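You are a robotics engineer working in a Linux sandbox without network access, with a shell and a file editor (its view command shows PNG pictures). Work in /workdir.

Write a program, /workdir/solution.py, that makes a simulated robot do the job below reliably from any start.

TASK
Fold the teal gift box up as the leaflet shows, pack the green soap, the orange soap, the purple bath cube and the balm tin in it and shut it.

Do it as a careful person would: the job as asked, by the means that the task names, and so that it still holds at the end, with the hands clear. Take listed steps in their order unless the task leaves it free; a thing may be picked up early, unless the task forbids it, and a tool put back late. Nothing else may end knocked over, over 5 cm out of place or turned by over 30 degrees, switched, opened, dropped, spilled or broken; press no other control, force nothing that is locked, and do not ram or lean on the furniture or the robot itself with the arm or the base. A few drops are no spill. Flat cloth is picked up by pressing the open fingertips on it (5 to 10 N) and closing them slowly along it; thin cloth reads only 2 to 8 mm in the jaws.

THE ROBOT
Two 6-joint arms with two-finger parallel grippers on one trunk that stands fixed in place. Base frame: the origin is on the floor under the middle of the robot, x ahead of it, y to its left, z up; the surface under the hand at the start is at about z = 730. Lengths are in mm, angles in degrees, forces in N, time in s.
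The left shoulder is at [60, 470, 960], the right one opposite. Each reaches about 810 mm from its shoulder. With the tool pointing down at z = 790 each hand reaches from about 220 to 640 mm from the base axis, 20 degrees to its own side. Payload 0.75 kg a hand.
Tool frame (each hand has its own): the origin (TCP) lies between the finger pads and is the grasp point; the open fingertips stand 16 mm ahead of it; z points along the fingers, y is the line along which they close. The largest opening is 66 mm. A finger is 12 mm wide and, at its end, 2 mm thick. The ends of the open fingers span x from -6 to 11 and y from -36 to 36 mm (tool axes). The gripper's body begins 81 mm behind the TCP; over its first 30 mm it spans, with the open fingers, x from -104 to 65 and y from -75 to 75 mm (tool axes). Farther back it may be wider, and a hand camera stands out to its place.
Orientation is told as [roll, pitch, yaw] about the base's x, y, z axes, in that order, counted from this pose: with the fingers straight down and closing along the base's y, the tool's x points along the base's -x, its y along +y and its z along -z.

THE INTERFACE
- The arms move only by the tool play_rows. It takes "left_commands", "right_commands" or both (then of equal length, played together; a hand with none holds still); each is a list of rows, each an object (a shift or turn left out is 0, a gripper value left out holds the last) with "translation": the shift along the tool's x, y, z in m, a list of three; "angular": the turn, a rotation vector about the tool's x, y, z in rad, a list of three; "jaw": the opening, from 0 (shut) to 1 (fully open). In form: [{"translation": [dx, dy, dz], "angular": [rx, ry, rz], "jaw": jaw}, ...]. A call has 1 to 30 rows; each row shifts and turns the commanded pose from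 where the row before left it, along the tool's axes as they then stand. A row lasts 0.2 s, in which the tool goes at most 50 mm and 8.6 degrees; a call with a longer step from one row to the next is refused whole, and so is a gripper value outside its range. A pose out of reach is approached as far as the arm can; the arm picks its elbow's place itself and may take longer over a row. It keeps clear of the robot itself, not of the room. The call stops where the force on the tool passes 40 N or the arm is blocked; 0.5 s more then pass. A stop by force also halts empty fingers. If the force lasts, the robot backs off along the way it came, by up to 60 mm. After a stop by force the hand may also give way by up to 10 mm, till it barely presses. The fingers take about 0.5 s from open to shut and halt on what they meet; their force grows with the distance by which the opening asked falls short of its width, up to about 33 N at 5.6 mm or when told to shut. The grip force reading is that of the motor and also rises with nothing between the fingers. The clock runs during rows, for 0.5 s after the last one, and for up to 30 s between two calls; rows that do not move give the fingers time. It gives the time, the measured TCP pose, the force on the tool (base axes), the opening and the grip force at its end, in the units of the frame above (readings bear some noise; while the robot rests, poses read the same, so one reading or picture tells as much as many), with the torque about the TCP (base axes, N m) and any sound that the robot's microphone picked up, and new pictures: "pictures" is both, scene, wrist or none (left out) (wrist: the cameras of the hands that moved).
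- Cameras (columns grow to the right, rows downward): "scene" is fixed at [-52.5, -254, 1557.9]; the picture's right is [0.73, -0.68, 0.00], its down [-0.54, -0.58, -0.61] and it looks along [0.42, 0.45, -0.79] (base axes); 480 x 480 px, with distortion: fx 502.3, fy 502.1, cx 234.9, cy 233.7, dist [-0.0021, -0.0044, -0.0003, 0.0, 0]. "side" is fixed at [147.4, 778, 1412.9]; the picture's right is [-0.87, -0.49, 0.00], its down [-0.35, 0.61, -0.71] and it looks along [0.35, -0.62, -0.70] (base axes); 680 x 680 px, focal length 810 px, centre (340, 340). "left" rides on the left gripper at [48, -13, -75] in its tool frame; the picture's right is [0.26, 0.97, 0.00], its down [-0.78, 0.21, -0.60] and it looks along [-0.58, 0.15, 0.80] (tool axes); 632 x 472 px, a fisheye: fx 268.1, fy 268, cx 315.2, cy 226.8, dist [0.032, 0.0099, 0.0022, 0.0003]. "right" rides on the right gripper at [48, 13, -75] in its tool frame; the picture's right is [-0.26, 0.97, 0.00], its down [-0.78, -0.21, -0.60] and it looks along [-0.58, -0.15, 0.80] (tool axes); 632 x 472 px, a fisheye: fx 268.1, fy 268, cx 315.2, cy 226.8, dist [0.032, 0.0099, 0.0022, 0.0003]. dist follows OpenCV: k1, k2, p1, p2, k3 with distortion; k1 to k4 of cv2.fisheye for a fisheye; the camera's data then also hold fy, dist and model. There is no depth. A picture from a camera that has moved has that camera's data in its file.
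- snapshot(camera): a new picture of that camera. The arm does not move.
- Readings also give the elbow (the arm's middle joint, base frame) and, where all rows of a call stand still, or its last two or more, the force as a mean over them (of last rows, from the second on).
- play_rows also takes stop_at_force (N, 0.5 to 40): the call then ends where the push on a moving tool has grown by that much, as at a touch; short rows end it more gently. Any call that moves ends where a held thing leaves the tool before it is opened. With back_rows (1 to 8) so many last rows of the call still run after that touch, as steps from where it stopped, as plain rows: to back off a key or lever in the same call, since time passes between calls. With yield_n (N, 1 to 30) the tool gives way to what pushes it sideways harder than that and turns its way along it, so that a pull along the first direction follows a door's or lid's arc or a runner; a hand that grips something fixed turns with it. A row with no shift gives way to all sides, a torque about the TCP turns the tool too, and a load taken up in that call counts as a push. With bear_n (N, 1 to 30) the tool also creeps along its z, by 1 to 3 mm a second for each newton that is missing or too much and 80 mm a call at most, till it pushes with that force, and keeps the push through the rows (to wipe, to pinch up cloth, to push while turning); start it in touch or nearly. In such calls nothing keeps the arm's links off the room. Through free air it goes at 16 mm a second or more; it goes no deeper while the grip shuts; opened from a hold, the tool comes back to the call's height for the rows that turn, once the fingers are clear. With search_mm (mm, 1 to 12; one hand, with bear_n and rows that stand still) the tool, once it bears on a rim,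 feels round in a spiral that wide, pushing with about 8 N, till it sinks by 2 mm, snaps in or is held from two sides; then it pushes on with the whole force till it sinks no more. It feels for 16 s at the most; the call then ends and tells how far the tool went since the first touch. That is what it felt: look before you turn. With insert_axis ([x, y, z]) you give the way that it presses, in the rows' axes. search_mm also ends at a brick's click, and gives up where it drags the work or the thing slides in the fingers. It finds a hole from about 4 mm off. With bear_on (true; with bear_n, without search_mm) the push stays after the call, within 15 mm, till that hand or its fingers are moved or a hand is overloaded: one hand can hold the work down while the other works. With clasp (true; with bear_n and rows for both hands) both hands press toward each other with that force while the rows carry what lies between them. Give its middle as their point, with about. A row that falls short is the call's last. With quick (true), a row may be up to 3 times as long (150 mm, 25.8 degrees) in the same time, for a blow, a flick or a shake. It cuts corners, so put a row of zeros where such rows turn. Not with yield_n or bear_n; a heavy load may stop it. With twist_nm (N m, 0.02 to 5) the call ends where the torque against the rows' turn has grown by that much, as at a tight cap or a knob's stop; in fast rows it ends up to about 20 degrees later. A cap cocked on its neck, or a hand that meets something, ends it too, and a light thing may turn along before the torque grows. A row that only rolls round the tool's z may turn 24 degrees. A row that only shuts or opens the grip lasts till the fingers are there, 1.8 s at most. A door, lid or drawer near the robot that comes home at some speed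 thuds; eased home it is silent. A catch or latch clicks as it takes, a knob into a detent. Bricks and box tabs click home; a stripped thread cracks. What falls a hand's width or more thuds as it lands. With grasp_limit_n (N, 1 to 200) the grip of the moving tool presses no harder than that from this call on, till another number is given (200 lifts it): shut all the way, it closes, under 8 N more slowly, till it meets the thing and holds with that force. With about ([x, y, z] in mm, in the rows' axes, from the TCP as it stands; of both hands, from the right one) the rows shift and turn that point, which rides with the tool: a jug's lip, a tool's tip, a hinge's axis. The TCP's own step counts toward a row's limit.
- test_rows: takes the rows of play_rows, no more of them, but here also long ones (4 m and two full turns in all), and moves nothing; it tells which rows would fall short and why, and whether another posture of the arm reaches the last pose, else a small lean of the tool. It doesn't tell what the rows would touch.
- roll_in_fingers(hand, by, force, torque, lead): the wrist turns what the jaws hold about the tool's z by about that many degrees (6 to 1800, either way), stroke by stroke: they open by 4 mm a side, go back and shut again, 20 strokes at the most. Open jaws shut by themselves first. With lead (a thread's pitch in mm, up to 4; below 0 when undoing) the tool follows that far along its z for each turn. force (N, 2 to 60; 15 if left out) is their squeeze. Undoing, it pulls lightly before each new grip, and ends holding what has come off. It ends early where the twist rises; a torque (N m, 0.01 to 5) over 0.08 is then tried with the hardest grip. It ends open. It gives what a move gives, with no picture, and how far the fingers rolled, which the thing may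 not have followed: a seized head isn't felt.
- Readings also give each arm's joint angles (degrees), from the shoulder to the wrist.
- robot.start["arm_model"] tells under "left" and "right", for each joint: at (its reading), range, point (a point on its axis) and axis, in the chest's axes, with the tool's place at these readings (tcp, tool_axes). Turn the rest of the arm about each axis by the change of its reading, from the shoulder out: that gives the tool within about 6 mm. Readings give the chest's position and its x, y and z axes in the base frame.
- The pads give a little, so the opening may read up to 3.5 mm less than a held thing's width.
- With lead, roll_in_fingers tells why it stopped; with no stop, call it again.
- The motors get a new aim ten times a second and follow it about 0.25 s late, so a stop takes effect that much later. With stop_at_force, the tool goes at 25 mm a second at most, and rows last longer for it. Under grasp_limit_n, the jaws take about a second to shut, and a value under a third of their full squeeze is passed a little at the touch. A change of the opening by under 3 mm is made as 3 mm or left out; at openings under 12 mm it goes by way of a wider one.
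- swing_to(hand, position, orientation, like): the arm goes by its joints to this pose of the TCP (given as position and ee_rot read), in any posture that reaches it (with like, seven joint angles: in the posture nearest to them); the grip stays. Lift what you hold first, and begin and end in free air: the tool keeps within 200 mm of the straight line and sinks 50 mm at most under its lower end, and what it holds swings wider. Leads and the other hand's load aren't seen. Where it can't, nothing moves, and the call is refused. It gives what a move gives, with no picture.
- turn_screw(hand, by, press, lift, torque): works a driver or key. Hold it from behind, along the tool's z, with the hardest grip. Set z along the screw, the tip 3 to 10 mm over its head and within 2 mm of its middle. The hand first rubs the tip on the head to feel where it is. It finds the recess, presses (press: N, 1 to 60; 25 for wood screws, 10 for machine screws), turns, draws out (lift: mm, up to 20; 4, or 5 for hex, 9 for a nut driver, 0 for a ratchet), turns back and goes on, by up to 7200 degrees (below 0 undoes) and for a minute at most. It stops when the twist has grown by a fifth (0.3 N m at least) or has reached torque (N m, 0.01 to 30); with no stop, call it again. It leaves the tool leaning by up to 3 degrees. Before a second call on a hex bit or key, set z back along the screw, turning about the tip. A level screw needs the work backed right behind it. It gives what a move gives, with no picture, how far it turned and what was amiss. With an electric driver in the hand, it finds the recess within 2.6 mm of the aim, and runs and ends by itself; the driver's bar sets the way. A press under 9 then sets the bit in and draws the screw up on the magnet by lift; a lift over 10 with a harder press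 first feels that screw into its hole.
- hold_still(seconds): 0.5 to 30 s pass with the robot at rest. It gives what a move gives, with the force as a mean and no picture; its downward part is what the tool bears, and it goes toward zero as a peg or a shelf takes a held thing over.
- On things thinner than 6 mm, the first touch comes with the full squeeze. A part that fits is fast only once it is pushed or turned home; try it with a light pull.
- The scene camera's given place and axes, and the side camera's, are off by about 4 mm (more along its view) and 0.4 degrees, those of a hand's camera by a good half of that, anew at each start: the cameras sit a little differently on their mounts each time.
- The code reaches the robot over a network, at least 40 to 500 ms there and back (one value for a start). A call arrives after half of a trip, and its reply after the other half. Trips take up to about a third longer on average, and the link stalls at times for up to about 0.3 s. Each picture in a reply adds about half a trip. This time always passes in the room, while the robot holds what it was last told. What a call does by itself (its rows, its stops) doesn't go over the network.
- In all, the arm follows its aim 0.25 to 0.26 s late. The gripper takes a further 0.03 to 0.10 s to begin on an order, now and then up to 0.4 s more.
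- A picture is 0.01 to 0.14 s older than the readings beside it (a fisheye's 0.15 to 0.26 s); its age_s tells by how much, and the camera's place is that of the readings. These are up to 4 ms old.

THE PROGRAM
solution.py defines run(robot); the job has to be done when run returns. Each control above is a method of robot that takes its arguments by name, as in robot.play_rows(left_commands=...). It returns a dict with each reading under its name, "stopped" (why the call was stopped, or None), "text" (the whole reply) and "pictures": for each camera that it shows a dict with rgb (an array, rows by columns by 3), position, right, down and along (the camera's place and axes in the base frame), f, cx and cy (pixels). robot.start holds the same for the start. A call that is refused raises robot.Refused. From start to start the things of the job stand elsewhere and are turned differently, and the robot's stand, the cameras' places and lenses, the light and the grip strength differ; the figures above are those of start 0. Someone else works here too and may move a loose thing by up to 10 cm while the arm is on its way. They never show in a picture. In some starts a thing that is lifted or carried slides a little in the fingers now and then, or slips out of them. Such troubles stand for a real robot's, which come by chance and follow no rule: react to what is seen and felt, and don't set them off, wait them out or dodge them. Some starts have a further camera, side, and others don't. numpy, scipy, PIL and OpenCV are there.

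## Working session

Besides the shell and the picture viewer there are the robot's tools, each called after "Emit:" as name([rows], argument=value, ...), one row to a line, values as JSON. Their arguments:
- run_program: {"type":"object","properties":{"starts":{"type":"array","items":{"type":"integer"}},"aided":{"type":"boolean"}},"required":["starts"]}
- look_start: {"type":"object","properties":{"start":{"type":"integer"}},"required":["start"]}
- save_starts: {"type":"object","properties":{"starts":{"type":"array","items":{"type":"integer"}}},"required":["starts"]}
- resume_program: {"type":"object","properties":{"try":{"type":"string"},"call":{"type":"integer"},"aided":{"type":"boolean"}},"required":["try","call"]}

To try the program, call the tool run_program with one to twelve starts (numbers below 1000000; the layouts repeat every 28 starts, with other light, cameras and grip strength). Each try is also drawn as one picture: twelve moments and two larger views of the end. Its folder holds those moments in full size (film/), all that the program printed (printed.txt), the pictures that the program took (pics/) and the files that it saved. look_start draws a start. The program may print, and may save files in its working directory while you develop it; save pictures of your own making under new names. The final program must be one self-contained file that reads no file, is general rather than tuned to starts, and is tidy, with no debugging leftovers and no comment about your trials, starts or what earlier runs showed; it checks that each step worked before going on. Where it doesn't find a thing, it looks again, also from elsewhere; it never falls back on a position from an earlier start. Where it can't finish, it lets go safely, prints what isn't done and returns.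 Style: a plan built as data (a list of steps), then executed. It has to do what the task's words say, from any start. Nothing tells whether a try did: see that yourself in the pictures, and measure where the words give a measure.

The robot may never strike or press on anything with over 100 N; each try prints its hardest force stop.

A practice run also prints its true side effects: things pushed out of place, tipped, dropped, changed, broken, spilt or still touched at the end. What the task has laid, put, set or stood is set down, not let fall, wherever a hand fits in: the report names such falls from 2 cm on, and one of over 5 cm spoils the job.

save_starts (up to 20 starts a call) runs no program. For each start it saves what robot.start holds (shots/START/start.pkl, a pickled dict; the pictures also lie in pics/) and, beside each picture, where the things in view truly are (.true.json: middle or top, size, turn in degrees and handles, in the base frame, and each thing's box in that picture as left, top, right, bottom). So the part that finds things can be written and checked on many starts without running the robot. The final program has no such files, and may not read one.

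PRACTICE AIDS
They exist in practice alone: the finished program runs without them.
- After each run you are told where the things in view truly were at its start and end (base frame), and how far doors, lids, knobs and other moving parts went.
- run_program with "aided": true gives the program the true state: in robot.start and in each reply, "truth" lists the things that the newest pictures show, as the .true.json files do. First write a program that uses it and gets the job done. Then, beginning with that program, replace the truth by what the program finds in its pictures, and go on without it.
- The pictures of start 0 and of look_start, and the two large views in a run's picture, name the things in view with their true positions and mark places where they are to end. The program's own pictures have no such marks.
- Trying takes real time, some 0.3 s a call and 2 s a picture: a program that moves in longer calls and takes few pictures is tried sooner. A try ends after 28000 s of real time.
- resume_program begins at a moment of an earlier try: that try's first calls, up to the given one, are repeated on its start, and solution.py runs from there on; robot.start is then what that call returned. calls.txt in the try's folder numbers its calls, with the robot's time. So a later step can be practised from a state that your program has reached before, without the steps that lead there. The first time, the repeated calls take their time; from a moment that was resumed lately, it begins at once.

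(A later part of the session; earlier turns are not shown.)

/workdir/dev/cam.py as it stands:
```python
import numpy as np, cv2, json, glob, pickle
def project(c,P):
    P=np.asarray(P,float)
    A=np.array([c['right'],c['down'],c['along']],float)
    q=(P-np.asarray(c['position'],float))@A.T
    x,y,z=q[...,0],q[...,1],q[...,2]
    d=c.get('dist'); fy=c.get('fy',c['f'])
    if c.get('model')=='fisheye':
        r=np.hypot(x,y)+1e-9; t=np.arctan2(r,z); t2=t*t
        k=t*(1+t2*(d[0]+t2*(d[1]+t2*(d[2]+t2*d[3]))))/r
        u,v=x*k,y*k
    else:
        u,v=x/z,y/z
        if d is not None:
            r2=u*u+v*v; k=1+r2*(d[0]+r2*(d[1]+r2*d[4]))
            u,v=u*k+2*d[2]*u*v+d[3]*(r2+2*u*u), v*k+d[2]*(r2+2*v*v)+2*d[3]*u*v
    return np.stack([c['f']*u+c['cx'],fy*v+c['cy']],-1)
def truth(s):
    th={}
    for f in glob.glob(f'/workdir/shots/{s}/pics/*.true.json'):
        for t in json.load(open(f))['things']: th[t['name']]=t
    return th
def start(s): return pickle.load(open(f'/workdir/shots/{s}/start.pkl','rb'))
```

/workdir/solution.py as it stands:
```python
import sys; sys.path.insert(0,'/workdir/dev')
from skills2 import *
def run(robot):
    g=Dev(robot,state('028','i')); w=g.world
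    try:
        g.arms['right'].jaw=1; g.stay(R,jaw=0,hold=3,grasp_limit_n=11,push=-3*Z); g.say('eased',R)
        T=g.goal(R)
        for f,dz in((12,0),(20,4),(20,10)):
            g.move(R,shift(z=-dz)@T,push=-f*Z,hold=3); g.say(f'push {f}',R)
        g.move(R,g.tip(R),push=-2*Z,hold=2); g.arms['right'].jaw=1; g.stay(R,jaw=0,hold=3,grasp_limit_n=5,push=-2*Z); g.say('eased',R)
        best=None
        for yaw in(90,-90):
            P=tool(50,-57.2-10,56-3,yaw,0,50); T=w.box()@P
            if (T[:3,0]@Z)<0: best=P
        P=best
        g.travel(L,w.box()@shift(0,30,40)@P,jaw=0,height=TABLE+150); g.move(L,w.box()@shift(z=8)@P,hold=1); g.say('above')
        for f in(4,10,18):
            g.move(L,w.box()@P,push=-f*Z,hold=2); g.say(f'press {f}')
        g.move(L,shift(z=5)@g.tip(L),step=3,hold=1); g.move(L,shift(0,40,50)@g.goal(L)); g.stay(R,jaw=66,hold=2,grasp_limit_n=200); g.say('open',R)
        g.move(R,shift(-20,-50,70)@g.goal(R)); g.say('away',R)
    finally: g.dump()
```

```bash
cd /workdir; cat dev/lib.py dev/skills0.py dev/skills1.py dev/skills2.py
```

```text
"""dev loader: the src modules in one namespace, plus logging, truth and resume"""
import glob, pickle, os, sys, time
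for _f in sorted(glob.glob('/workdir/src/[a-y]_*.py')): exec(compile(open(_f).read(),_f,'exec'),globals())
np.set_printoptions(precision=1,suppress=True,linewidth=200)
SHORT={n:''.join(w[0] for w in n.split()) for n in NAMES}; SHORT.update({'lid':'lid','lid flap':'flap'})
def rel(g,T,F=None):
    M=inverse(g.world.box() if F is None else F)@T
    return f"{M[:3,3]} {Rotation.from_matrix(M[:3,:3]@DOWN[:3,:3].T).as_euler('xyz',degrees=True)}"
class Dev(Rig):
    inject=True; loud=False; offset=None
    def truth_pose(s): c,yaw,_=s.true['box']; return vec(c[0],c[1],yaw)
    def __init__(s,robot,state=None):
        if state:
            s.__dict__.update(pickle.load(open(state,'rb'))); s.robot=robot; s.reply=robot.start; s.seen=[]; s.log=[]; print('resumed',s.calls); return
        s.calls=0; s.true={}; s.seen=[]; s.log=[]; s.fresh={}
        Rig.__init__(s,robot); s.take(robot.start)
    def take(s,l):
        s.fresh={}
        for t in l.get('truth') or []:
            if t['name']=='teal gift box': s.fresh['box']=(t['centre'],t['yaw'],t['tilt'])
            elif 'now' in t: s.fresh[t['name'][14:]]=t['now']
            elif 'centre' in t: s.fresh[t['name']]=(t['centre'],t['yaw'],t['tilt'])
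        s.true.update(s.fresh)
    def angles(s): return ' '.join(f'{SHORT[n]}={s.true[n]:.0f}' if n in s.fresh else f'({SHORT[n]}={s.true[n]:.0f})' for n in NAMES if abs(s.true.get(n,0))>.6)+(" box %d %d %d y%d t%d"%(*s.true['box'][0],*s.true['box'][1:]))
    def call(s,tool,**k):
        l=Rig.call(s,tool,**k); s.calls+=1
        if l.get('pictures'): s.take(l)
        if tool!='snapshot':
            for h,a in s.arms.items():
                if h+'_commands' in k or tool=='hold_still': s.log.append(dict(call=s.calls,hand=h,q=a.q.copy(),aim=a.aim.copy(),cmd=a.chain.solve(a.command,a.q)[0],way=a.way.copy(),F=a.force,M=vec(*l.get(h+'_torque',(0,0,0))),mean=l.get(h+'_mean force'),tag=getattr(s,'tag','')))
        odd={k:v for k,v in l.items() if 'reach' in k or 'short' in k or 'sound' in k or 'heard' in k}
        if l.get('stopped') or odd: print('!!',s.calls,l['stopped'],odd)
        return l
    def say(s,tag,hand='left',F=None,cam='side'):
        if cam: s.call('snapshot',camera=cam if cam in s.robot.start['pictures'] or cam!='side' else 'side')
        a=s.arms[hand]; R=(s.world.box() if F is None else F)[:3,:3]
        print(f"{s.calls} t{s.reply['time']:.0f} {tag}: {rel(s,s.tip(hand),F)} err{(s.tip(hand)-s.goal(hand))[:3,3]@R} F{(a.force@R).round(0)} w{a.width} g{a.grip} | {s.angles()}")
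    def look(s,hand):
        arm=s.arms[hand]; pic=s.picture(hand); data=s.shot
        s.seen.append(dict(call=s.calls,hand=hand,q=arm.q.copy(),mount=arm.mount,data=data,x=s.world.x.copy(),cov=s.world.cov.copy(),true=dict(s.true),fresh=dict(s.fresh),width=arm.width))
        if s.inject:
            for n in NAMES:
                if n in s.fresh: s.world.expect(n,s.fresh[n],.2)
            if 'box' in s.fresh and s.offset is not None:
                d=s.truth_pose()+s.offset-s.world.x[:3]; d[2]=wrap(d[2])
                if norm(d[:2])>5 or abs(d[2])>2: s.world.x[:3]+=d; s.world.loosen(3,1.5)
        n=s.world.observe(hand,arm.q,arm.mount,pic); s.seen[-1]['post']=s.world.x.copy()
        if n>60 and 'box' in s.fresh:
            d=s.world.x[:3]-s.truth_pose(); d[2]=wrap(d[2]); s.offset=d if s.offset is None else .5*(d+s.offset)
        if s.loud or n<25: print('  look',s.calls,hand,n,s.world.x[:3],s.true.get('box'))
        return n
    def save(s,tag):
        pickle.dump({k:v for k,v in s.__dict__.items() if k not in('robot','reply','seen','log','shot')},open(f'state_{tag}.pkl','wb')); print('## saved',tag,'call',s.calls)
    def dump(s): pickle.dump((s.world.chains,s.seen),open('seen.pkl','wb')); pickle.dump((s.world.chains,s.log),open('log.pkl','wb'))
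    def place_from_truth(s):
        c,yaw,_=s.true['box']; s.world.x[:3]=c[0],c[1],yaw
def state(run,tag): return glob.glob(f'/workdir/runs/{run}*/state_{tag}.pkl')[0]
from lib import *
L='left'
LENGTH={n:max(apply(inverse(CREASE[INDEX[n]]),(x,y,0))[1] for x,y in PANELS[n][3]) for n in NAMES}
LENGTH['inner wall']=53.1
def over(s,y,z,tilt=0,flip=0,pitch=0): return shift(s,y,z)@turn(X,tilt)@turn(Y,pitch)@turn(Z,180*flip)@DOWN
def inner_at(s,y,z,w,tilt=0,flip=0,pitch=0): return shift(s,y,z)@turn(X,tilt)@shift(0,w/2,0)@turn(Y,pitch)@turn(Z,180*flip)@DOWN
def pick_flip(g,h,F,poses):
    best=[]
    for flip in(0,1):
        qs=g.postures(h,[F@p for p in poses(flip)])
        if qs is not None: best.append((np.abs(qs[0]-g.arms[h].aim).sum()+np.abs(qs[0][5])*.5,flip))
    if not best: raise Failed('no flip')
    return min(best)[1]
def refresh(g,h,panels,F=None,tag="released"):
    panels=NAMES
    w=g.world; w.loosen(6,2); g.call('snapshot',camera='side')
    for p in panels:
        if p in g.fresh: w.expect(p,g.fresh[p],.2)
    g.look(h); g.say(tag,h,F,None)
def lever(g,panel,roll,s=0,length=None,press=22,squeeze=7,back=8,flip=None,h=L,trace=False,top=None):
    w=g.world; th=w.angle(panel)+(w.angle("wall top")*1.1 if panel=="inner wall" else 0); Ln=length or LENGTH[panel]; crease=lambda:w.crease(panel) if panel!="inner wall" else w.box()@CREASE[INDEX[panel]]
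    ye=Ln*np.cos(np.radians(th)); ze=Ln*np.sin(np.radians(th)); flat=ze<2
    tilt=-1.5 if flat else min(2.5,-1.5+(ze-2)*.6)
    touch=ye+back-.095*ze; op=min(OPEN,touch+(4.5 if flat else 7))
    if flip is None: flip=pick_flip(g,h,crease(),lambda f:[inner_at(s,-back,0,op,a,f) for a in(0,roll/2,roll)])
    sg=1 if flip else -1
    g.travel(h,crease()@inner_at(s,-back,(top or ze)+20,op,tilt,flip),jaw=op); g.look(h)
    ok=g.settle(h,lambda:crease()@inner_at(s,-back,6,op,tilt,flip),within=1.3)
    F=crease()
    if trace or not ok: g.say(f'{panel} above {ok} flip{flip}',h,F,None)
    P=inner_at(s,-back,.75,op,tilt,flip); pu=dict(push=(0,0,-14 if flat else -press),finger=0 if flat else sg*op/2)
    g.move(h,F@P,step=2,hold=1,**pu)
    g.stay(h,jaw=touch-4,hold=0,grasp_limit_n=18 if flat else 10,**pu)
    g.say('squeezed',h,F,'side' if trace else None)
    c=vec(0,-back+(op-g.arms[h].width)/2,.75)
    for a0,a1 in((0,roll/4),(roll/4,roll/2),(roll/2,roll)) if trace else ((0,roll),):
        ok=g.follow(h,[F@turn(X,a,c)@P for a in steps(a0,a1,4)],push=(0,0,-press),finger=sg*touch/2,jaw=touch-20,grasp_limit_n=squeeze); g.say(f'rolled {a1}',h,F)
        if not ok: break
    Q=inverse(F)@g.goal(h)
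    g.follow(h,[F@turn(X,-8,c)@Q,F@turn(X,-16,c)@Q]*1,jaw=OPEN,grasp_limit_n=200); Q=inverse(F)@g.goal(h)
    g.move(h,F@shift(0,-5,ze+40)@Q); refresh(g,h,[panel],F)
def polar(r,a): return r*vec(0,np.cos(np.radians(a)),np.sin(np.radians(a)))
def outer_at(s,p,w,tilt=0,flip=0): return shift(s,p[1],p[2])@turn(X,tilt)@shift(0,-w/2,0)@turn(Z,180*flip)@DOWN
def flatten(g,panel,to,s=0,flip=None,h=L,trace=False,hand_over=132):
    w=g.world; th=w.angle(panel); Ln=LENGTH[panel]
    ye=Ln*np.cos(np.radians(th)); ze=Ln*np.sin(np.radians(th)); z0=max(3,ze-22)
    yi=z0/np.tan(np.radians(th)); lo,hi=min(yi,ye)-7,max(yi,ye)+7; op=max(hi-lo,24); mid=(lo+hi)/2
    depth=ze-z0; tilt=hand_over-90+2
    if flip is None: flip=pick_flip(g,h,w.crease(panel),lambda f:[turn(X,a)@over(s,0,35,0,f) for a in(0,tilt/2,tilt)])
    sg=1 if flip else -1
    g.travel(h,w.crease(panel)@over(s,mid,ze+25,0,flip),jaw=op); g.look(h)
    ok=g.settle(h,lambda:w.crease(panel)@over(s,mid,z0,0,flip),within=2)
    F=w.crease(panel); path=[];jaws=[]
    for a in steps(th,85,6):
        e=polar(Ln,a); gap=depth/np.tan(np.radians(a))
        path.append(F@over(s,e[1]-gap/2,e[2]-depth,0,flip)); jaws.append(max(0,gap-3))
    g.follow(h,[F@over(s,(ye+yi)/2,z0,0,flip)],jaw=max(0,ye-yi-3),hold=1,grasp_limit_n=200)
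    rho=Ln-depth-1; P=over(s,0,rho,0,flip)
    g.follow(h,path+[F@P]*2,jaw=jaws+[0,0])
    if trace: g.say('pinched',h,F)
    g.follow(h,[F@turn(X,a)@P for a in steps(0,tilt,5)],push=(0,0,-4))
    if trace: g.say('bent',h,F)
    def at(a): return polar(rho,a)+polar(1,a-90)
    gap=Ln-rho+9
    g.follow(h,[F@outer_at(s,at(hand_over),x,tilt,flip) for x in(6,12,18)],jaw=[12,18,18],push=(0,0,-5),finger=-sg*9)
    if trace: g.say('opened',h,F)
    k=7; ws=np.linspace(18,gap,k)
    g.follow(h,[F@outer_at(s,at(a),x,t,flip) for a,x,t in zip(np.linspace(hand_over,150,k),ws,np.linspace(tilt,0,k+1)[1:])],jaw=list(ws),push=(0,0,-6),finger=-sg*gap/2)
    if trace: g.say('upright',h,F)
    g.follow(h,[F@outer_at(s,at(a),gap,0,flip) for a in steps(150,to,5)],push=(0,0,-7),finger=-sg*gap/2,hold=2); g.say('flat',h,F)
    g.follow(h,[F@outer_at(s,at(a),gap,0,flip) for a in steps(to,125,10)]+[F@outer_at(s,at(115)+Y*k*8,gap+k*8,0,flip) for k in(1,2,3)],jaw=[gap]*len(steps(to,125,10))+[gap+k*8 for k in(1,2,3)])
    g.move(h,shift(z=50)@g.goal(h),jaw=OPEN); refresh(g,h,[panel],F)
def drag(g,at,yaw,move,spin,press=12,h=L):
    w=g.world; P=shift(*at,0)@turn(Z,yaw)@DOWN
    g.travel(h,w.box()@shift(z=25)@P,jaw=OPEN); g.look(h); B=w.box(); T=B@shift(z=.75)@P
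    g.move(h,T,step=6,push=(0,0,-press),hold=1)
    B1=displaced(B,(*move,0),(0,0,spin)); g.follow(h,[b@shift(z=.75)@P for b in line(B,B1,12,3)],push=(0,0,-press),hold=1)
    M=g.tip(h)@inverse(T)@B; g.move(h,shift(z=50)@g.goal(h)); w.x[:3]=M[0,3],M[1,3],np.degrees(np.arctan2(M[1,0],M[0,0])); x=w.x[:3].copy()
    w.loosen(12,8); n=g.look(h); print('drag',at,'wanted',B1[:2,3],np.degrees(np.arctan2(B1[1,0],B1[0,0])).round(1),'hand',x,'seen',w.x[:3],n,g.angles())
def begin(g):
    g.place_from_truth(); w=g.world
    b=g.arms['right']; q=b.q.copy(); q[0]-=25; g.play('right',g.sweep('right',b.q,q))
    for p,yaw,t in(((0,40,170),90,0),((-30,0,120),0,15),((30,100,120),-90,-15)):
        g.travel(L,w.box()@shift(*p)@turn(Z,yaw)@turn(X,t)@DOWN); g.look(L)
from skills0 import *
R='right'
def tool(x,y,z,yaw=0,lx=0,ly=0): return shift(x,y,z)@turn((-ly,lx,0))@turn(Z,yaw)@DOWN
def recalibrate(g):
    g.world=w=World(g.world.chains); g.call('snapshot',camera='side'); g.place_from_truth()
    for n in NAMES[1:]: w.expect(n,g.true.get(n,0),.2)
    for p in(tool(0,0,170,90),tool(-30,0,130,0,0,-15),tool(10,40,130,-90,0,15)):
        g.travel(L,w.box()@p,height=TABLE+130); g.look(L)
def slide(g,to,at=(0,0),press=7,h=L):
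    w=g.world
    for k in range(3):
        move=vec(*to,0)-w.box()[:3,3]*(1,1,0)
        if norm(move)<8: return
        P=tool(*at,.75,90); g.travel(h,w.box()@shift(z=70)@P,jaw=0,height=TABLE+100); T=w.box()@P
        g.move(h,shift(z=8)@T); g.move(h,T,step=4,push=(0,0,-press),hold=1); T0=g.tip(h)
        g.move(h,shift(*move*(1+4/norm(move)))@T,step=12,push=(0,0,-press),hold=1); d=g.tip(h)[:2,3]-T0[:2,3]
        g.move(h,shift(z=12)@g.goal(h)); g.move(h,shift(z=130)@g.goal(h),jaw=OPEN); w.x[:2]+=d; w.loosen(6,3); g.look(h); print('slide',to,w.x[:3],g.angles())
def hold(g,h,P,press=15,above=30,height=TABLE+100):
    w=g.world; g.travel(h,w.box()@shift(z=above)@P,jaw=OPEN,height=height); g.look(h); g.stay(h,jaw=0,hold=0)
    g.move(h,w.box()@shift(z=8)@P,jaw=0,hold=1); g.move(h,w.box()@P,step=4,push=(0,0,-press),hold=2); g.say('hold',h,None,None)
def let_go(g,h,up=90):
    g.move(h,shift(z=4)@g.goal(h),step=2); g.move(h,shift(z=up)@g.goal(h))
def pause(g,t):
    while t>0: g.call('hold_still',seconds=min(30,t)); t-=30
def ear(g,panel,to=135,r=33,depth=20,trace=False,wait=0):
    w=g.world; sx=1 if panel.startswith('right') else -1; sy=1 if 'back' in panel else -1
    side=panel.split()[0]+' side'; th=w.angle(panel)
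    def at(a,d=depth):
        S=w.panels()[INDEX[side]]; C=CREASE[INDEX[panel]]
        P=frame([(0,sx*sy,0),np.cross((-sx,0,0),(0,sx*sy,0)),(-sx,0,0)],(sx*(143.5-d),sy*(57.2+r),0))
        T=S@turn(C[:3,0],a,C[:3,3])@P; up=w.crease(side); U=turn(up[:3,0],84-w.angle(side),up[:3,3])@T
        if a==th: U[:3,3]=T[:3,3]
        return U
    g.travel(L,at(th,-25),jaw=26,height=TABLE+85); g.look(L); g.move(L,at(th,-5)); g.settle(L,lambda:at(th),within=2,looks=0)
    g.stay(L,jaw=0,hold=0); g.say('pinched',L,None,'side' if trace else None)
    for a0,a1 in((th,40),(40,90),(90,to)) if trace else ((th,to),):
        g.follow(L,[at(a) for a in steps(a0,a1,7)],hold=1); g.say(f'{panel} {a1}',L)
    pause(g,wait); rest=.55*to-2+(8 if wait else 0)
    g.follow(L,[at(a) for a in steps(to,rest,8)]); g.stay(L,jaw=22,hold=0); g.move(L,at(rest,-30)); g.say('let go',L)
def bend_inner(g,alpha=42,psi=143,s=0):
    w=g.world; F=w.crease('front wall'); I=lambda:w.panels()[INDEX['inner wall']]
    E=apply(inverse(F)@I(),(0,-171.5,0)); th=sum(w.angle(p) for p in('front wall','wall top','inner wall'))
    ye,ze=E[1:]; z0=max(3,ze-22); yi=ye-(ze-z0)/np.tan(np.radians(th)); lo,hi=yi-7,ye+7; op=hi-lo; mid=(lo+hi)/2; depth=ze-z0
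    flip=pick_flip(g,L,F,lambda f:[over(s,50,40,a,f) for a in(0,25,50)])
    g.travel(L,F@over(s,mid,ze+25,0,flip),jaw=op); g.look(L)
    g.settle(L,lambda:w.crease('front wall')@over(s,mid,z0,0,flip),within=2); F=w.crease('front wall'); path=[];jaws=[]
    def point(p,r):
        a=np.interp(p,(th,90,psi),(w.angle('front wall'),alpha*.55,alpha)); return polar(53.9,a)+polar(4.9,(a+p)/2)+polar(r,p)
    for a in steps(th,85,6):
        e=point(a,53); gap=depth/np.tan(np.radians(a)); path.append(F@over(s,e[1]-gap/2,e[2]-depth,0,flip)); jaws.append(max(0,gap-3))
    g.follow(L,[F@over(s,(ye+yi)/2,z0,0,flip)],jaw=max(0,ye-yi-3),hold=1,grasp_limit_n=200)
    P=lambda p:F@over(s,*point(p,52-depth)[1:],p-90,flip)
    g.follow(L,path+[P(90)]*2,jaw=jaws+[0,0]); g.say('pinched',L,F)
    g.follow(L,[P(p) for p in steps(90,psi,5)],push=(0,0,-2)); g.say('bent',L,F)
    g.follow(L,[P(p) for p in steps(psi,90,8)]); g.stay(L,jaw=40,hold=1); g.move(L,shift(z=70)@g.goal(L),jaw=OPEN)
    refresh(g,L,['front wall','wall top','inner wall'],F)
def front(g,s,u,z,roll,lx=0,wd=0): return g.world.box()@tool(s,u-59.6,z,0,lx,-roll)@shift(0,wd/2,0)
def lift_front(g,s=-25,to=62,lx=2):
    w=g.world
    def at(a,psi,rho=33):
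        p=polar(53.9,a)+polar(4.9,a+3)+polar(rho,psi); return front(g,s,-p[1],p[2],90-psi,lx)
    g.travel(R,at(0,55,90),jaw=64,height=TABLE+100); g.look(R); g.move(R,at(0,55,55)); g.settle(R,lambda:at(0,55),within=2.5,looks=0)
    g.stay(R,jaw=0,hold=0); g.say('pinched',R)
    g.follow(R,[at(a,55+a*.12) for a in steps(0,to,7)],push=(0,0,3),hold=1); pause(g,4); g.say('lifted',R)
    g.follow(R,[at(a,55+a*.12) for a in steps(to,30,8)]); g.stay(R,jaw=30,hold=0); g.move(R,at(30,58.6,80),jaw=OPEN); g.look(R); g.say('let go',R)
def roll_front(g,s=-25,roll=36,lx=2):
    w=g.world; a0=w.angle('front wall'); Fy=w.box()[:3,1]
    at=lambda u,z,wd=0,r=roll,l=lx:front(g,s,u,z,r,l,wd)
    apex=lambda a:(-54*np.cos(np.radians(a)),54*np.sin(np.radians(a)))
    u0,z0=apex(a0); z0=max(z0-8,12)
    g.move(R,at(u0-50,95),jaw=0); g.settle(R,lambda:at(u0-42,z0),within=2.5,looks=0); g.say('before',R)
    path=[at(apex(a)[0]-3,max(z0,apex(a)[1]-10)) for a in steps(a0,88,8)]
    g.follow(R,line(g.goal(R),path[0],8)+path[1:4],push=1.5*Fy); g.say('half',R)
    g.follow(R,path[4:],push=3*Fy); g.say('up',R)
    ws=[0,0,8,16,24,32]
    g.follow(R,[at(u,43,x) for u,x in zip((-10,-17,-17,-17,-17,-17),ws)],jaw=ws,push=2*Fy); g.say('opened',R)
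    g.follow(R,[at(u,43,32) for u in(-13,-9,-5,-1)],push=4*Fy); g.say('over',R)
    g.follow(R,[at(-1,z,32) for z in(39,35,31)],push=3*Fy-2*Z); g.say('down1',R)
    g.follow(R,[at(-1,z,x) for z,x in((28,28),(24,24),(21,24))],jaw=[28,24,24],push=1*Fy-3*Z); g.say('down2',R)
    g.save('h')
def finish_front(g,s=-25,roll=36,lx=2,pull=75):
    w=g.world; B=w.box(); let_go(g,L,100); g.say('left gone',R)
    at=lambda u,z,wd=0,r=roll,l=lx:front(g,s,u,z,r,l,wd)
    g.follow(R,[at(-1-pull*k,21,24) for k in steps(0,1,.15)],push=-2*Z); g.say('pulled',R)
    w.x[:2]-=pull*B[:2,1]
    g.follow(R,[at(-1,21,24-6*k,roll*(1-k),lx-30*k) for k in steps(0,1,.14)],jaw=list(24-6*steps(0,1,.14)),push=-2*Z); g.say('upright',R)
    g.follow(R,[at(-1,21,x,0,lx-30) for x in(12,7,7)],jaw=[12,0,0],hold=1); g.say('closed',R)
from skills1 import *
def rolled(g,s,roll,lx):
    def N(u,z,w=0,r=roll,l=lx): return front(g,s,u-w*np.cos(np.radians(r)),z-w*np.sin(np.radians(r)),r,l,w)
    def O(u,z,w=0,r=roll,l=lx): return front(g,s,u,z,r,l,w)
    return N,O
def curl(g,psi=145,s=0,depth=22):
    w=g.world; F=w.crease('front wall'); a=w.angle("front wall"); a0=a; th=sum(w.angle(p) for p in('front wall','wall top','inner wall'))
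    def point(p,r): a=np.interp(p,(105,psi-10),(a0,2)); return polar(53.9,a)+polar(4.9,a+8)+polar(r,p)
    P=lambda p,d=depth:w.crease('front wall')@over(s,*point(p,53-d)[1:],max(p,70)-90,flip)
    flip=pick_flip(g,L,F,lambda f:[over(s,50,40,t,f) for t in(-20,0,25,55)])
    g.travel(L,P(th,-20),jaw=44,height=TABLE+120); g.look(L); g.settle(L,lambda:P(th),within=2,looks=0)
    g.stay(L,jaw=0,hold=0); g.say('pinched',L,F)
    g.follow(L,[P(p) for p in steps(th,psi,5)],push=(0,0,-1),hold=1); pause(g,5); g.say("bent",L,F)
    g.follow(L,[P(p) for p in steps(psi,110,6)]); g.stay(L,jaw=22,hold=0); g.move(L,P(110,-25)); g.move(L,shift(z=30)@P(100,-30),jaw=OPEN)
    refresh(g,L,['front wall','wall top','inner wall'],F)
def roll_front(g,s=-25,roll=44,lx=4,wd=50,up=77):
    w=g.world; Fy=w.box()[:3,1]; N,O=rolled(g,s,roll,lx); a0=w.angle('front wall'); rad=np.radians
    apex=lambda a:(-58*np.cos(rad(a)),58*np.sin(rad(a)))
    u0,z0=apex(a0); z0=max(z0-12,8)
    g.travel(R,N(-110,70),jaw=OPEN,height=TABLE+110); g.look(R); g.stay(R,jaw=0,hold=0)
    g.move(R,N(-100,25)); g.settle(R,lambda:N(u0-22,z0),within=2,looks=0); g.say('before',R)
    A=steps(a0,up-5,4); ws=[float(np.clip((a-38)*1.6,0,wd)) for a in A]; ws=[x if x>12 else 0 for x in ws]
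    g.move(R,N(u0-4,z0),step=6)
    g.follow(R,[N(apex(a)[0]-1,max(z0,apex(a)[1]-10),x) for a,x in zip(A,ws)],jaw=ws,push=Fy); g.say('pushed',R)
    g.follow(R,[N(u,z,wd) for u,z in((-19,52),(-19,60),(-19,68),(-14,75),(-6,80),(3,83))],jaw=wd,hold=1); g.say('apex',R)
    uo=lambda z,a:-z/np.tan(rad(a))-.75
    g.move(R,O(uo(46,up),46,wd),step=5,push=Fy,hold=1); g.say('over',R)
    def pose(phi):
        a=np.interp(phi,(-60,-10),(86,up)); rho=np.interp(phi,(-70,-30,0,30),(31,32,35,42)); r=np.interp(phi,(-70,-30,0),(20,34,roll)); l=np.interp(phi,(-70,0),(-20,lx))
        un,zn=vec(*apex(a))+(rho*np.cos(rad(phi))-2*np.sin(rad(phi)),rho*np.sin(rad(phi))+2*np.cos(rad(phi)))
        zo=25
        for _ in range(4): x=(un-uo(zo,a))/np.cos(rad(r)); zo=zn-x*np.sin(rad(r))
        return O(uo(zo,a),zo,x,r,l),x
    for p0,p1 in((30,5),(5,-20),(-20,-45),(-45,-68)):
        P,ws=zip(*[pose(p) for p in steps(p0,p1,5)]); g.follow(R,P,jaw=list(ws),push=-2*Z,hold=1); g.say(f'down{p1}',R)
    g.save('h')
def park(g,h=R): g.travel(h,tool(330,-170,900,0) if h==R else tool(330,380,900,0),jaw=OPEN,height=TABLE+130)
def bend(g,panel,to=147,s=0,flip=None,h=L,wait=5,depth=21):
    w=g.world; th=w.angle(panel); Ln=LENGTH[panel]
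    ye=Ln*np.cos(np.radians(th)); ze=Ln*np.sin(np.radians(th)); z0=max(3,ze-depth)
    yi=z0/np.tan(np.radians(th)); lo,hi=min(yi,ye)-7,max(yi,ye)+7; op=max(hi-lo,24); mid=(lo+hi)/2
    depth=ze-z0; tilt=to-90
    if flip is None: flip=pick_flip(g,h,w.crease(panel),lambda f:[turn(X,a)@over(s,0,35,0,f) for a in(0,tilt/2,tilt)])
    g.travel(h,w.crease(panel)@over(s,mid,ze+25,0,flip),jaw=op); g.look(h)
    ok=g.settle(h,lambda:w.crease(panel)@over(s,mid,z0,0,flip),within=2)
    F=w.crease(panel); path=[];jaws=[]
    for a in steps(th,85,6):
        e=polar(Ln,a); gap=depth/np.tan(np.radians(a))
        path.append(F@over(s,e[1]-gap/2,e[2]-depth,0,flip)); jaws.append(max(0,gap-3))
    g.follow(h,[F@over(s,(ye+yi)/2,z0,0,flip)],jaw=max(0,ye-yi-3),hold=1,grasp_limit_n=200)
    P=over(s,0,Ln-depth,0,flip)
    g.follow(h,path+[F@P]*2,jaw=jaws+[0,0])
    g.follow(h,[F@turn(X,a)@P for a in steps(0,tilt,5)],push=(0,0,-2),hold=1); pause(g,wait); g.say('bent',h,F)
    g.follow(h,[F@turn(X,a)@P for a in steps(tilt,3,8)]); g.stay(h,jaw=24,hold=0)
    g.move(h,shift(z=70)@g.goal(h),jaw=OPEN); refresh(g,h,[panel],F)
def lock_front(g,s=-25,pull=65):
    w=g.world; N,O=rolled(g,s,20,-20)
    g.stay(R,jaw=0,hold=2); let_go(g,L,120); g.say('left gone',R)
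    B=w.box(); T=g.goal(R); g.move(R,shift(*(-pull*B[:3,1]))@T,step=8,push=-2*Z,hold=1); w.x[:2]-=pull*B[:2,1]; g.say('pulled',R)
    for r in(12,3):
        g.move(R,O(-.75,24,6,r,-20),swing=3,push=-3*Z,hold=2); g.say(f'roll {r}',R)
    pause(g,3); g.say('held',R); g.save('i')
```

```bash
cd /workdir; cat runs/029_start19/printed.txt | tail -30; ls runs/029_start19 runs/029_start19/pics; cat dev/mock.py dev/sheet.py
```

```text
resumed 430
432 t688 eased: [-26.9 -56.9  33.4] [  3.6 -19.8  -0.4] err[-1.8  0.5  9.2] F[ -3. -17.   6.] w5.5 g11.6 | rs=89 ls=89 (rfe=90) lfe=90 rbe=84 lbe=87 fw=90 wt=54 iw=125 bw=-2 lid=-1 (llw=1) box 333 150 735 y-5 t4
434 t689 push 12: [-27.  -57.   33.3] [  3.4 -19.8  -0.4] err[-1.9  0.4  9.2] F[-0. -3. 15.] w5.5 g11.6 | rs=89 ls=89 (rfe=90) lfe=90 rbe=84 lbe=87 fw=90 wt=55 iw=125 bw=-2 lid=-1 (llw=1) box 333 150 735 y-5 t4
436 t691 push 20: [-28.8 -59.9  18.9] [  2.7 -19.   -0.3] err[-3.8 -2.6 -1.2] F[ 3. 12. 15.] w5.9 g10.2 | rs=89 ls=89 (rfe=90) lfe=90 rbe=84 lbe=87 fw=90 wt=55 iw=124 bw=-2 lid=-1 (llw=1) box 332 146 735 y-5 t4
438 t692 push 20: [-29.8 -60.8  12.5] [  2.4 -18.9  -0.1] err[-4.8 -3.5 -1.7] F[-2. -7. 17.] w5.9 g10.4 | rs=89 ls=89 (rfe=90) lfe=90 rbe=84 lbe=87 fw=90 wt=56 iw=124 bw=-2 lid=-1 (llw=1) box 331 145 734 y-5 t3
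441 t695 eased: [-31.8 -64.7  14.1] [  1.3 -18.4   0.6] err[-2.  -3.9  1.7] F[-1. -9.  0.] w5.9 g5.7 | rs=89 ls=89 (rfe=90) lfe=90 rbe=84 lbe=87 fw=90 wt=55 iw=124 bw=-1 lid=-1 (llw=1) box 328 141 735 y-5 t1
444 t703 above: [ 51.8 -67.6  63.8] [  0.5 -50.  -90.5] err[ 1.8 -0.4  2.8] F[-9.  7.  5.] w0.0 g20.0 | rs=89 ls=89 (rfe=90) lfe=90 rbe=84 lbe=87 fw=90 wt=55 iw=124 bw=-1 (lid=-1) (llw=1) box 330 141 736 y-7 t3
446 t705 press 4: [ 54.5 -70.3  62.9] [  1.4 -50.5 -91. ] err[ 4.5 -3.1  9.9] F[-8.  7. 15.] w0.0 g20.6 | rs=89 ls=89 (rfe=90) lfe=90 rbe=84 lbe=87 fw=90 wt=56 iw=124 bw=-2 (lid=-1) (llw=1) box 331 141 739 y-7 t5
448 t707 press 10: [ 53.3 -71.2  61.8] [  2.2 -50.2 -92.1] err[ 3.3 -4.   8.8] F[-1.  3. 19.] w0.0 g20.3 | rs=89 ls=89 (rfe=90) lfe=90 rbe=84 lbe=87 fw=90 wt=58 iw=122 bw=-2 (lid=-1) (llw=1) box 330 140 738 y-7 t5
450 t708 press 18: [ 53.6 -70.5  60.7] [  2.7 -49.8 -92.7] err[ 3.6 -3.3  7.7] F[ 0. -1. 23.] w0.0 g20.3 | rs=89 ls=89 (rfe=90) lfe=90 rbe=84 lbe=87 fw=90 wt=78 iw=103 bw=-2 (lid=-1) (llw=1) box 330 140 737 y-7 t5
454 t713 open: [-31.7 -65.   14. ] [  1.4 -18.4   0.6] err[-2.  -4.1  1.6] F[ 1.  4. -4.] w65.9 g0.1 | rs=89 ls=89 rfe=89 lfe=89 rbe=84 lbe=87 fw=85 wt=46 iw=85 (lid=-1) (llw=1) box 328 133 731 y-5 t0
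456 t714 away: [ -45.7 -112.    82.6] [  2.3 -18.8   0.4] err[-1.   0.6  0.1] F[ 4. 17. -2.] w65.9 g0.2 | rs=86 ls=88 rfe=87 lfe=87 rbe=84 lbe=87 fw=52 wt=38 iw=75 (lid=-1) (llw=1) box 325 123 731 y-4 t0
runs/029_start19:
calls.txt
film
film.png
log.pkl
pics
printed.txt
seen.pkl
solution.py

runs/029_start19/pics:
492_side.json
492_side.png
494_side.json
494_side.png
496_side.json
496_side.png
498_side.json
498_side.png
500_side.json
500_side.png
503_side.json
503_side.png
506_side.json
506_side.png
508_side.json
508_side.png
511_side.json
511_side.png
513_side.json
513_side.png
517_side.json
517_side.png
519_side.json
519_side.png
"""kinematic stand-in for crash tests: python3 dev/mock.py START"""
import sys,os,runpy,json; sys.path.insert(0,'/workdir/dev')
import lib
from lib import *
from cam import start, truth
class Mock:
    class Refused(Exception): pass
    def __init__(s,n):
        s.start=start(n); s.start['truth']=list(truth(n).values()); s.t=0
        s.arm={h:Arm(h,s.start) for h in HANDS}; s.T={h:a.reading@inverse(TIP) for h,a in s.arm.items()}; s.q={h:a.q for h,a in s.arm.items()}; s.w={h:66. for h in HANDS}
    def reply(s):
        l={'stopped':None,'time':s.t,'text':'','pictures':{}}
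        for h in HANDS:
            T=s.T[h]; q=np.zeros(7); q[JOINTS]=s.q[h]
            l.update({h+'_position':T[:3,3],h+'_ee_rot':Rotation.from_matrix(T[:3,:3]@DOWN[:3,:3]).as_euler('xyz',degrees=True),h+'_joint angles':q,h+'_width':s.w[h],h+'_grip_force':0,h+'_torque':[0,0,0],h+'_contact_force':[0,0,0]})
        return l
    def play_rows(s,**k):
        for h in HANDS:
            rows=k.get(h+'_commands') or []; assert len(rows)<=30
            for r in rows:
                t=np.array(r.get('translation',(0,0,0)))*1000; a=np.degrees(r.get('angular',(0,0,0))); assert norm(t)<=50 and norm(a)<=8.6
                s.T[h]=s.T[h]@shift(*t)@turn(a); s.q[h],e=s.arm[h].chain.solve(s.T[h]@TIP,s.q[h]); s.t+=.2
                if 'jaw' in r: s.w[h]=r['jaw']*66
        s.t+=.6; return s.reply()
    def hold_still(s,seconds): return s.reply()
    def snapshot(s,camera):
        d=dict(s.start['pictures'][camera])
        if camera in HANDS:
            C=s.T[camera]@TIP@s.arm[camera].given_mount; d.update(position=C[:3,3],right=C[:3,0],down=C[:3,1],along=C[:3,2])
        return {'pictures':{camera:d}}
if __name__=='__main__':
    sys.argv[2:]=[os.path.abspath(x) for x in sys.argv[2:]]; os.makedirs('/tmp/mock',exist_ok=True); os.chdir('/tmp/mock')
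    time.sleep=lambda t:0; lib.World.observe=lambda *a,**k:100
    if len(sys.argv)>2:
        d=pickle.load(open(sys.argv[2],'rb')); m=Mock(int(sys.argv[1]))
        for h,a in d['arms'].items(): m.T[h]=a.command@inverse(TIP); m.q[h]=a.q
        m.start={**m.start,**m.reply(),'pictures':m.start['pictures']}
    else: m=Mock(int(sys.argv[1]))
    runpy.run_path('/workdir/solution.py')['run'](m)
import sys,glob,cv2,numpy as np,json
sys.path.insert(0,'/workdir/dev')
from cam import project
# sheet.py run cam first last [cols] [x y z half]
run=sorted(glob.glob(f'/workdir/runs/{sys.argv[1]}*'))[-1]; cams=sys.argv[2].split(','); a,b=int(sys.argv[3]),int(sys.argv[4]); cols=int(sys.argv[5]) if len(sys.argv)>5 else 4
W=1600//cols; out=[]
for f in sorted(glob.glob(run+'/pics/*.png')):
    n,c=f.split('/')[-1][:-4].split('_')
    if c not in cams or not a<=int(n)<=b: continue
    im=cv2.imread(f)
    if c in('left','right'): im=im[::-1,::-1][:,40:-40]
    elif len(sys.argv)>6:
        cd=json.load(open(f[:-4]+'.json')); P=np.array(sys.argv[6:9],float); u=project(cd,P); r=int(float(sys.argv[9])*cd['f']/np.linalg.norm(P-cd['position']))
        im=cv2.getRectSubPix(im,(2*r,int(1.6*r)),(float(u[0]),float(u[1])))
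    im=cv2.resize(im,(W,int(W*.8)),interpolation=cv2.INTER_CUBIC if im.shape[1]<W else cv2.INTER_AREA); cv2.putText(im,n,(4,18),0,.6,(0,0,255),2); out.append(im)
while len(out)%cols: out.append(out[0]*0)
cv2.imwrite('/tmp/m0.png',np.vstack([np.hstack(out[i:i+cols]) for i in range(0,len(out),cols)])); print(run,len(out))
```

View /workdir/start0/pics/000_side.png

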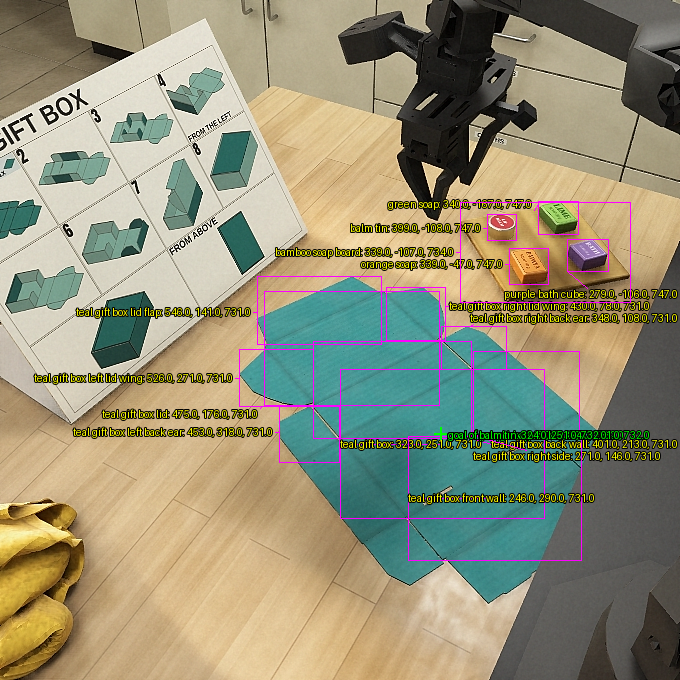

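```bash
cd /workdir; python3 dev/sheet.py 029 side 490 520 3 330 100 760 130; cat runs/029_start19/pics/513_side.true.json 2>/dev/null | head -50; python3 - <<'E'
import json,glob
for f in sorted(glob.glob('/workdir/shots/19/pics/*side*.true.json')):
    d=json.load(open(f))
    for t in (d if isinstance(d,list) else d.get('things',d)): print(t)
E
```

```text
/workdir/runs/029_start19 12
{'name': 'teal gift box', 'centre': [380.0, 225.0, 731.0], 'size': [182.0, 119.0, 2.0], 'yaw': -8.0, 'tilt': 0, 'foot_top_z': [730.0, 732.0], 'box': [317, 346, 430, 435]}
{'name': 'green soap', 'centre': [463.0, -88.0, 747.0], 'size': [50.0, 33.0, 18.0], 'yaw': -146.0, 'tilt': 0, 'foot_top_z': [738.0, 756.0], 'box': [169, 470, 215, 508]}
{'name': 'teal gift box inside', 'top': [380.0, 226.0, 732.0], 'size': [156.0, 86.0], 'yaw': -8.0}
{'name': 'orange soap', 'centre': [346.0, -58.0, 747.0], 'size': [50.0, 33.0, 18.0], 'yaw': -153.0, 'tilt': 0, 'foot_top_z': [738.0, 756.0], 'box': [168, 408, 209, 441]}
{'name': 'purple bath cube', 'centre': [388.0, -131.0, 747.0], 'size': [36.0, 36.0, 19.0], 'yaw': -144.0, 'tilt': 0, 'foot_top_z': [738.0, 757.0], 'box': [125, 444, 164, 479]}
{'name': 'balm tin', 'centre': [421.0, -15.0, 747.0], 'size': [37.0, 37.0, 18.0], 'yaw': -150.0, 'tilt': 0, 'foot_top_z': [738.0, 756.0], 'box': [220, 434, 248, 462]}
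{'name': 'teal gift box front wall', 'centre': [368.0, 139.0, 731.0], 'moves': 'turns', 'axis': [-0.99, 0.14, 0.0], 'pivot': [372.0, 166.0, 731.0], 'now': -0.0, 'shut_open': [90.0, 0.0], 'box': [285, 360, 355, 445]}
{'name': 'teal gift box wall top', 'centre': [364.0, 110.0, 731.0], 'moves': 'turns', 'axis': [-0.99, 0.14, 0.0], 'pivot': [364.0, 112.0, 731.0], 'now': -0.0, 'shut_open': [90.0, 0.0], 'box': [284, 368, 319, 444]}
{'name': 'teal gift box inner wall', 'centre': [360.0, 81.0, 731.0], 'handles': [[358.0, 62.0, 731.0]], 'moves': 'turns', 'axis': [-0.99, 0.14, 0.0], 'pivot': [364.0, 107.0, 731.0], 'now': 0.0, 'shut_open': [90.0, 0.0], 'box': [253, 369, 317, 452]}
{'name': 'teal gift box right front ear', 'centre': [485.0, 123.0, 731.0], 'handles': [[477.0, 101.0, 731.0]], 'moves': 'turns', 'axis': [-0.99, 0.14, 0.0], 'pivot': [489.0, 152.0, 731.0], 'now': -0.0, 'shut_open': [90.0, 0.0], 'box': [318, 435, 370, 468]}
{'name': 'teal gift box right side', 'centre': [497.0, 209.0, 731.0], 'moves': 'turns', 'axis': [-0.14, -0.99, 0.0], 'pivot': [470.0, 212.0, 731.0], 'now': -0.0, 'shut_open': [90.0, 0.0], 'box': [357, 416, 445, 461]}
{'name': 'teal gift box left front ear', 'centre': [251.0, 155.0, 731.0], 'handles': [[259.0, 131.0, 731.0]], 'moves': 'turns', 'axis': [-0.99, 0.14, 0.0], 'pivot': [255.0, 184.0, 731.0], 'now': -0.0, 'shut_open': [90.0, 0.0], 'box': [277, 342, 318, 368]}
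{'name': 'teal gift box left side', 'centre': [263.0, 241.0, 731.0], 'moves': 'turns', 'axis': [0.14, 0.99, 0.0], 'pivot': [290.0, 237.0, 731.0], 'now': -0.0, 'shut_open': [90.0, 0.0], 'box': [309, 329, 382, 360]}
{'name': 'teal gift box back wall', 'centre': [392.0, 311.0, 731.0], 'moves': 'turns', 'axis': [0.99, -0.14, 0.0], 'pivot': [388.0, 284.0, 731.0], 'now': -0.0, 'shut_open': [90.0, 0.0], 'box': [384, 339, 462, 416]}
{'name': 'bamboo soap board', 'centre': [404.0, -73.0, 734.0], 'size': [170.0, 170.0, 8.0], 'yaw': -150.0, 'tilt': 0, 'foot_top_z': [730.0, 738.0], 'box': [102, 403, 277, 534]}
{'name': 'teal gift box right back ear', 'centre': [508.0, 294.0, 731.0], 'handles': [[507.0, 317.0, 731.0]], 'moves': 'turns', 'axis': [0.99, -0.14, 0.0], 'pivot': [505.0, 265.0, 731.0], 'now': 0.0, 'shut_open': [90.0, 0.0], 'box': [430, 408, 477, 440]}
```

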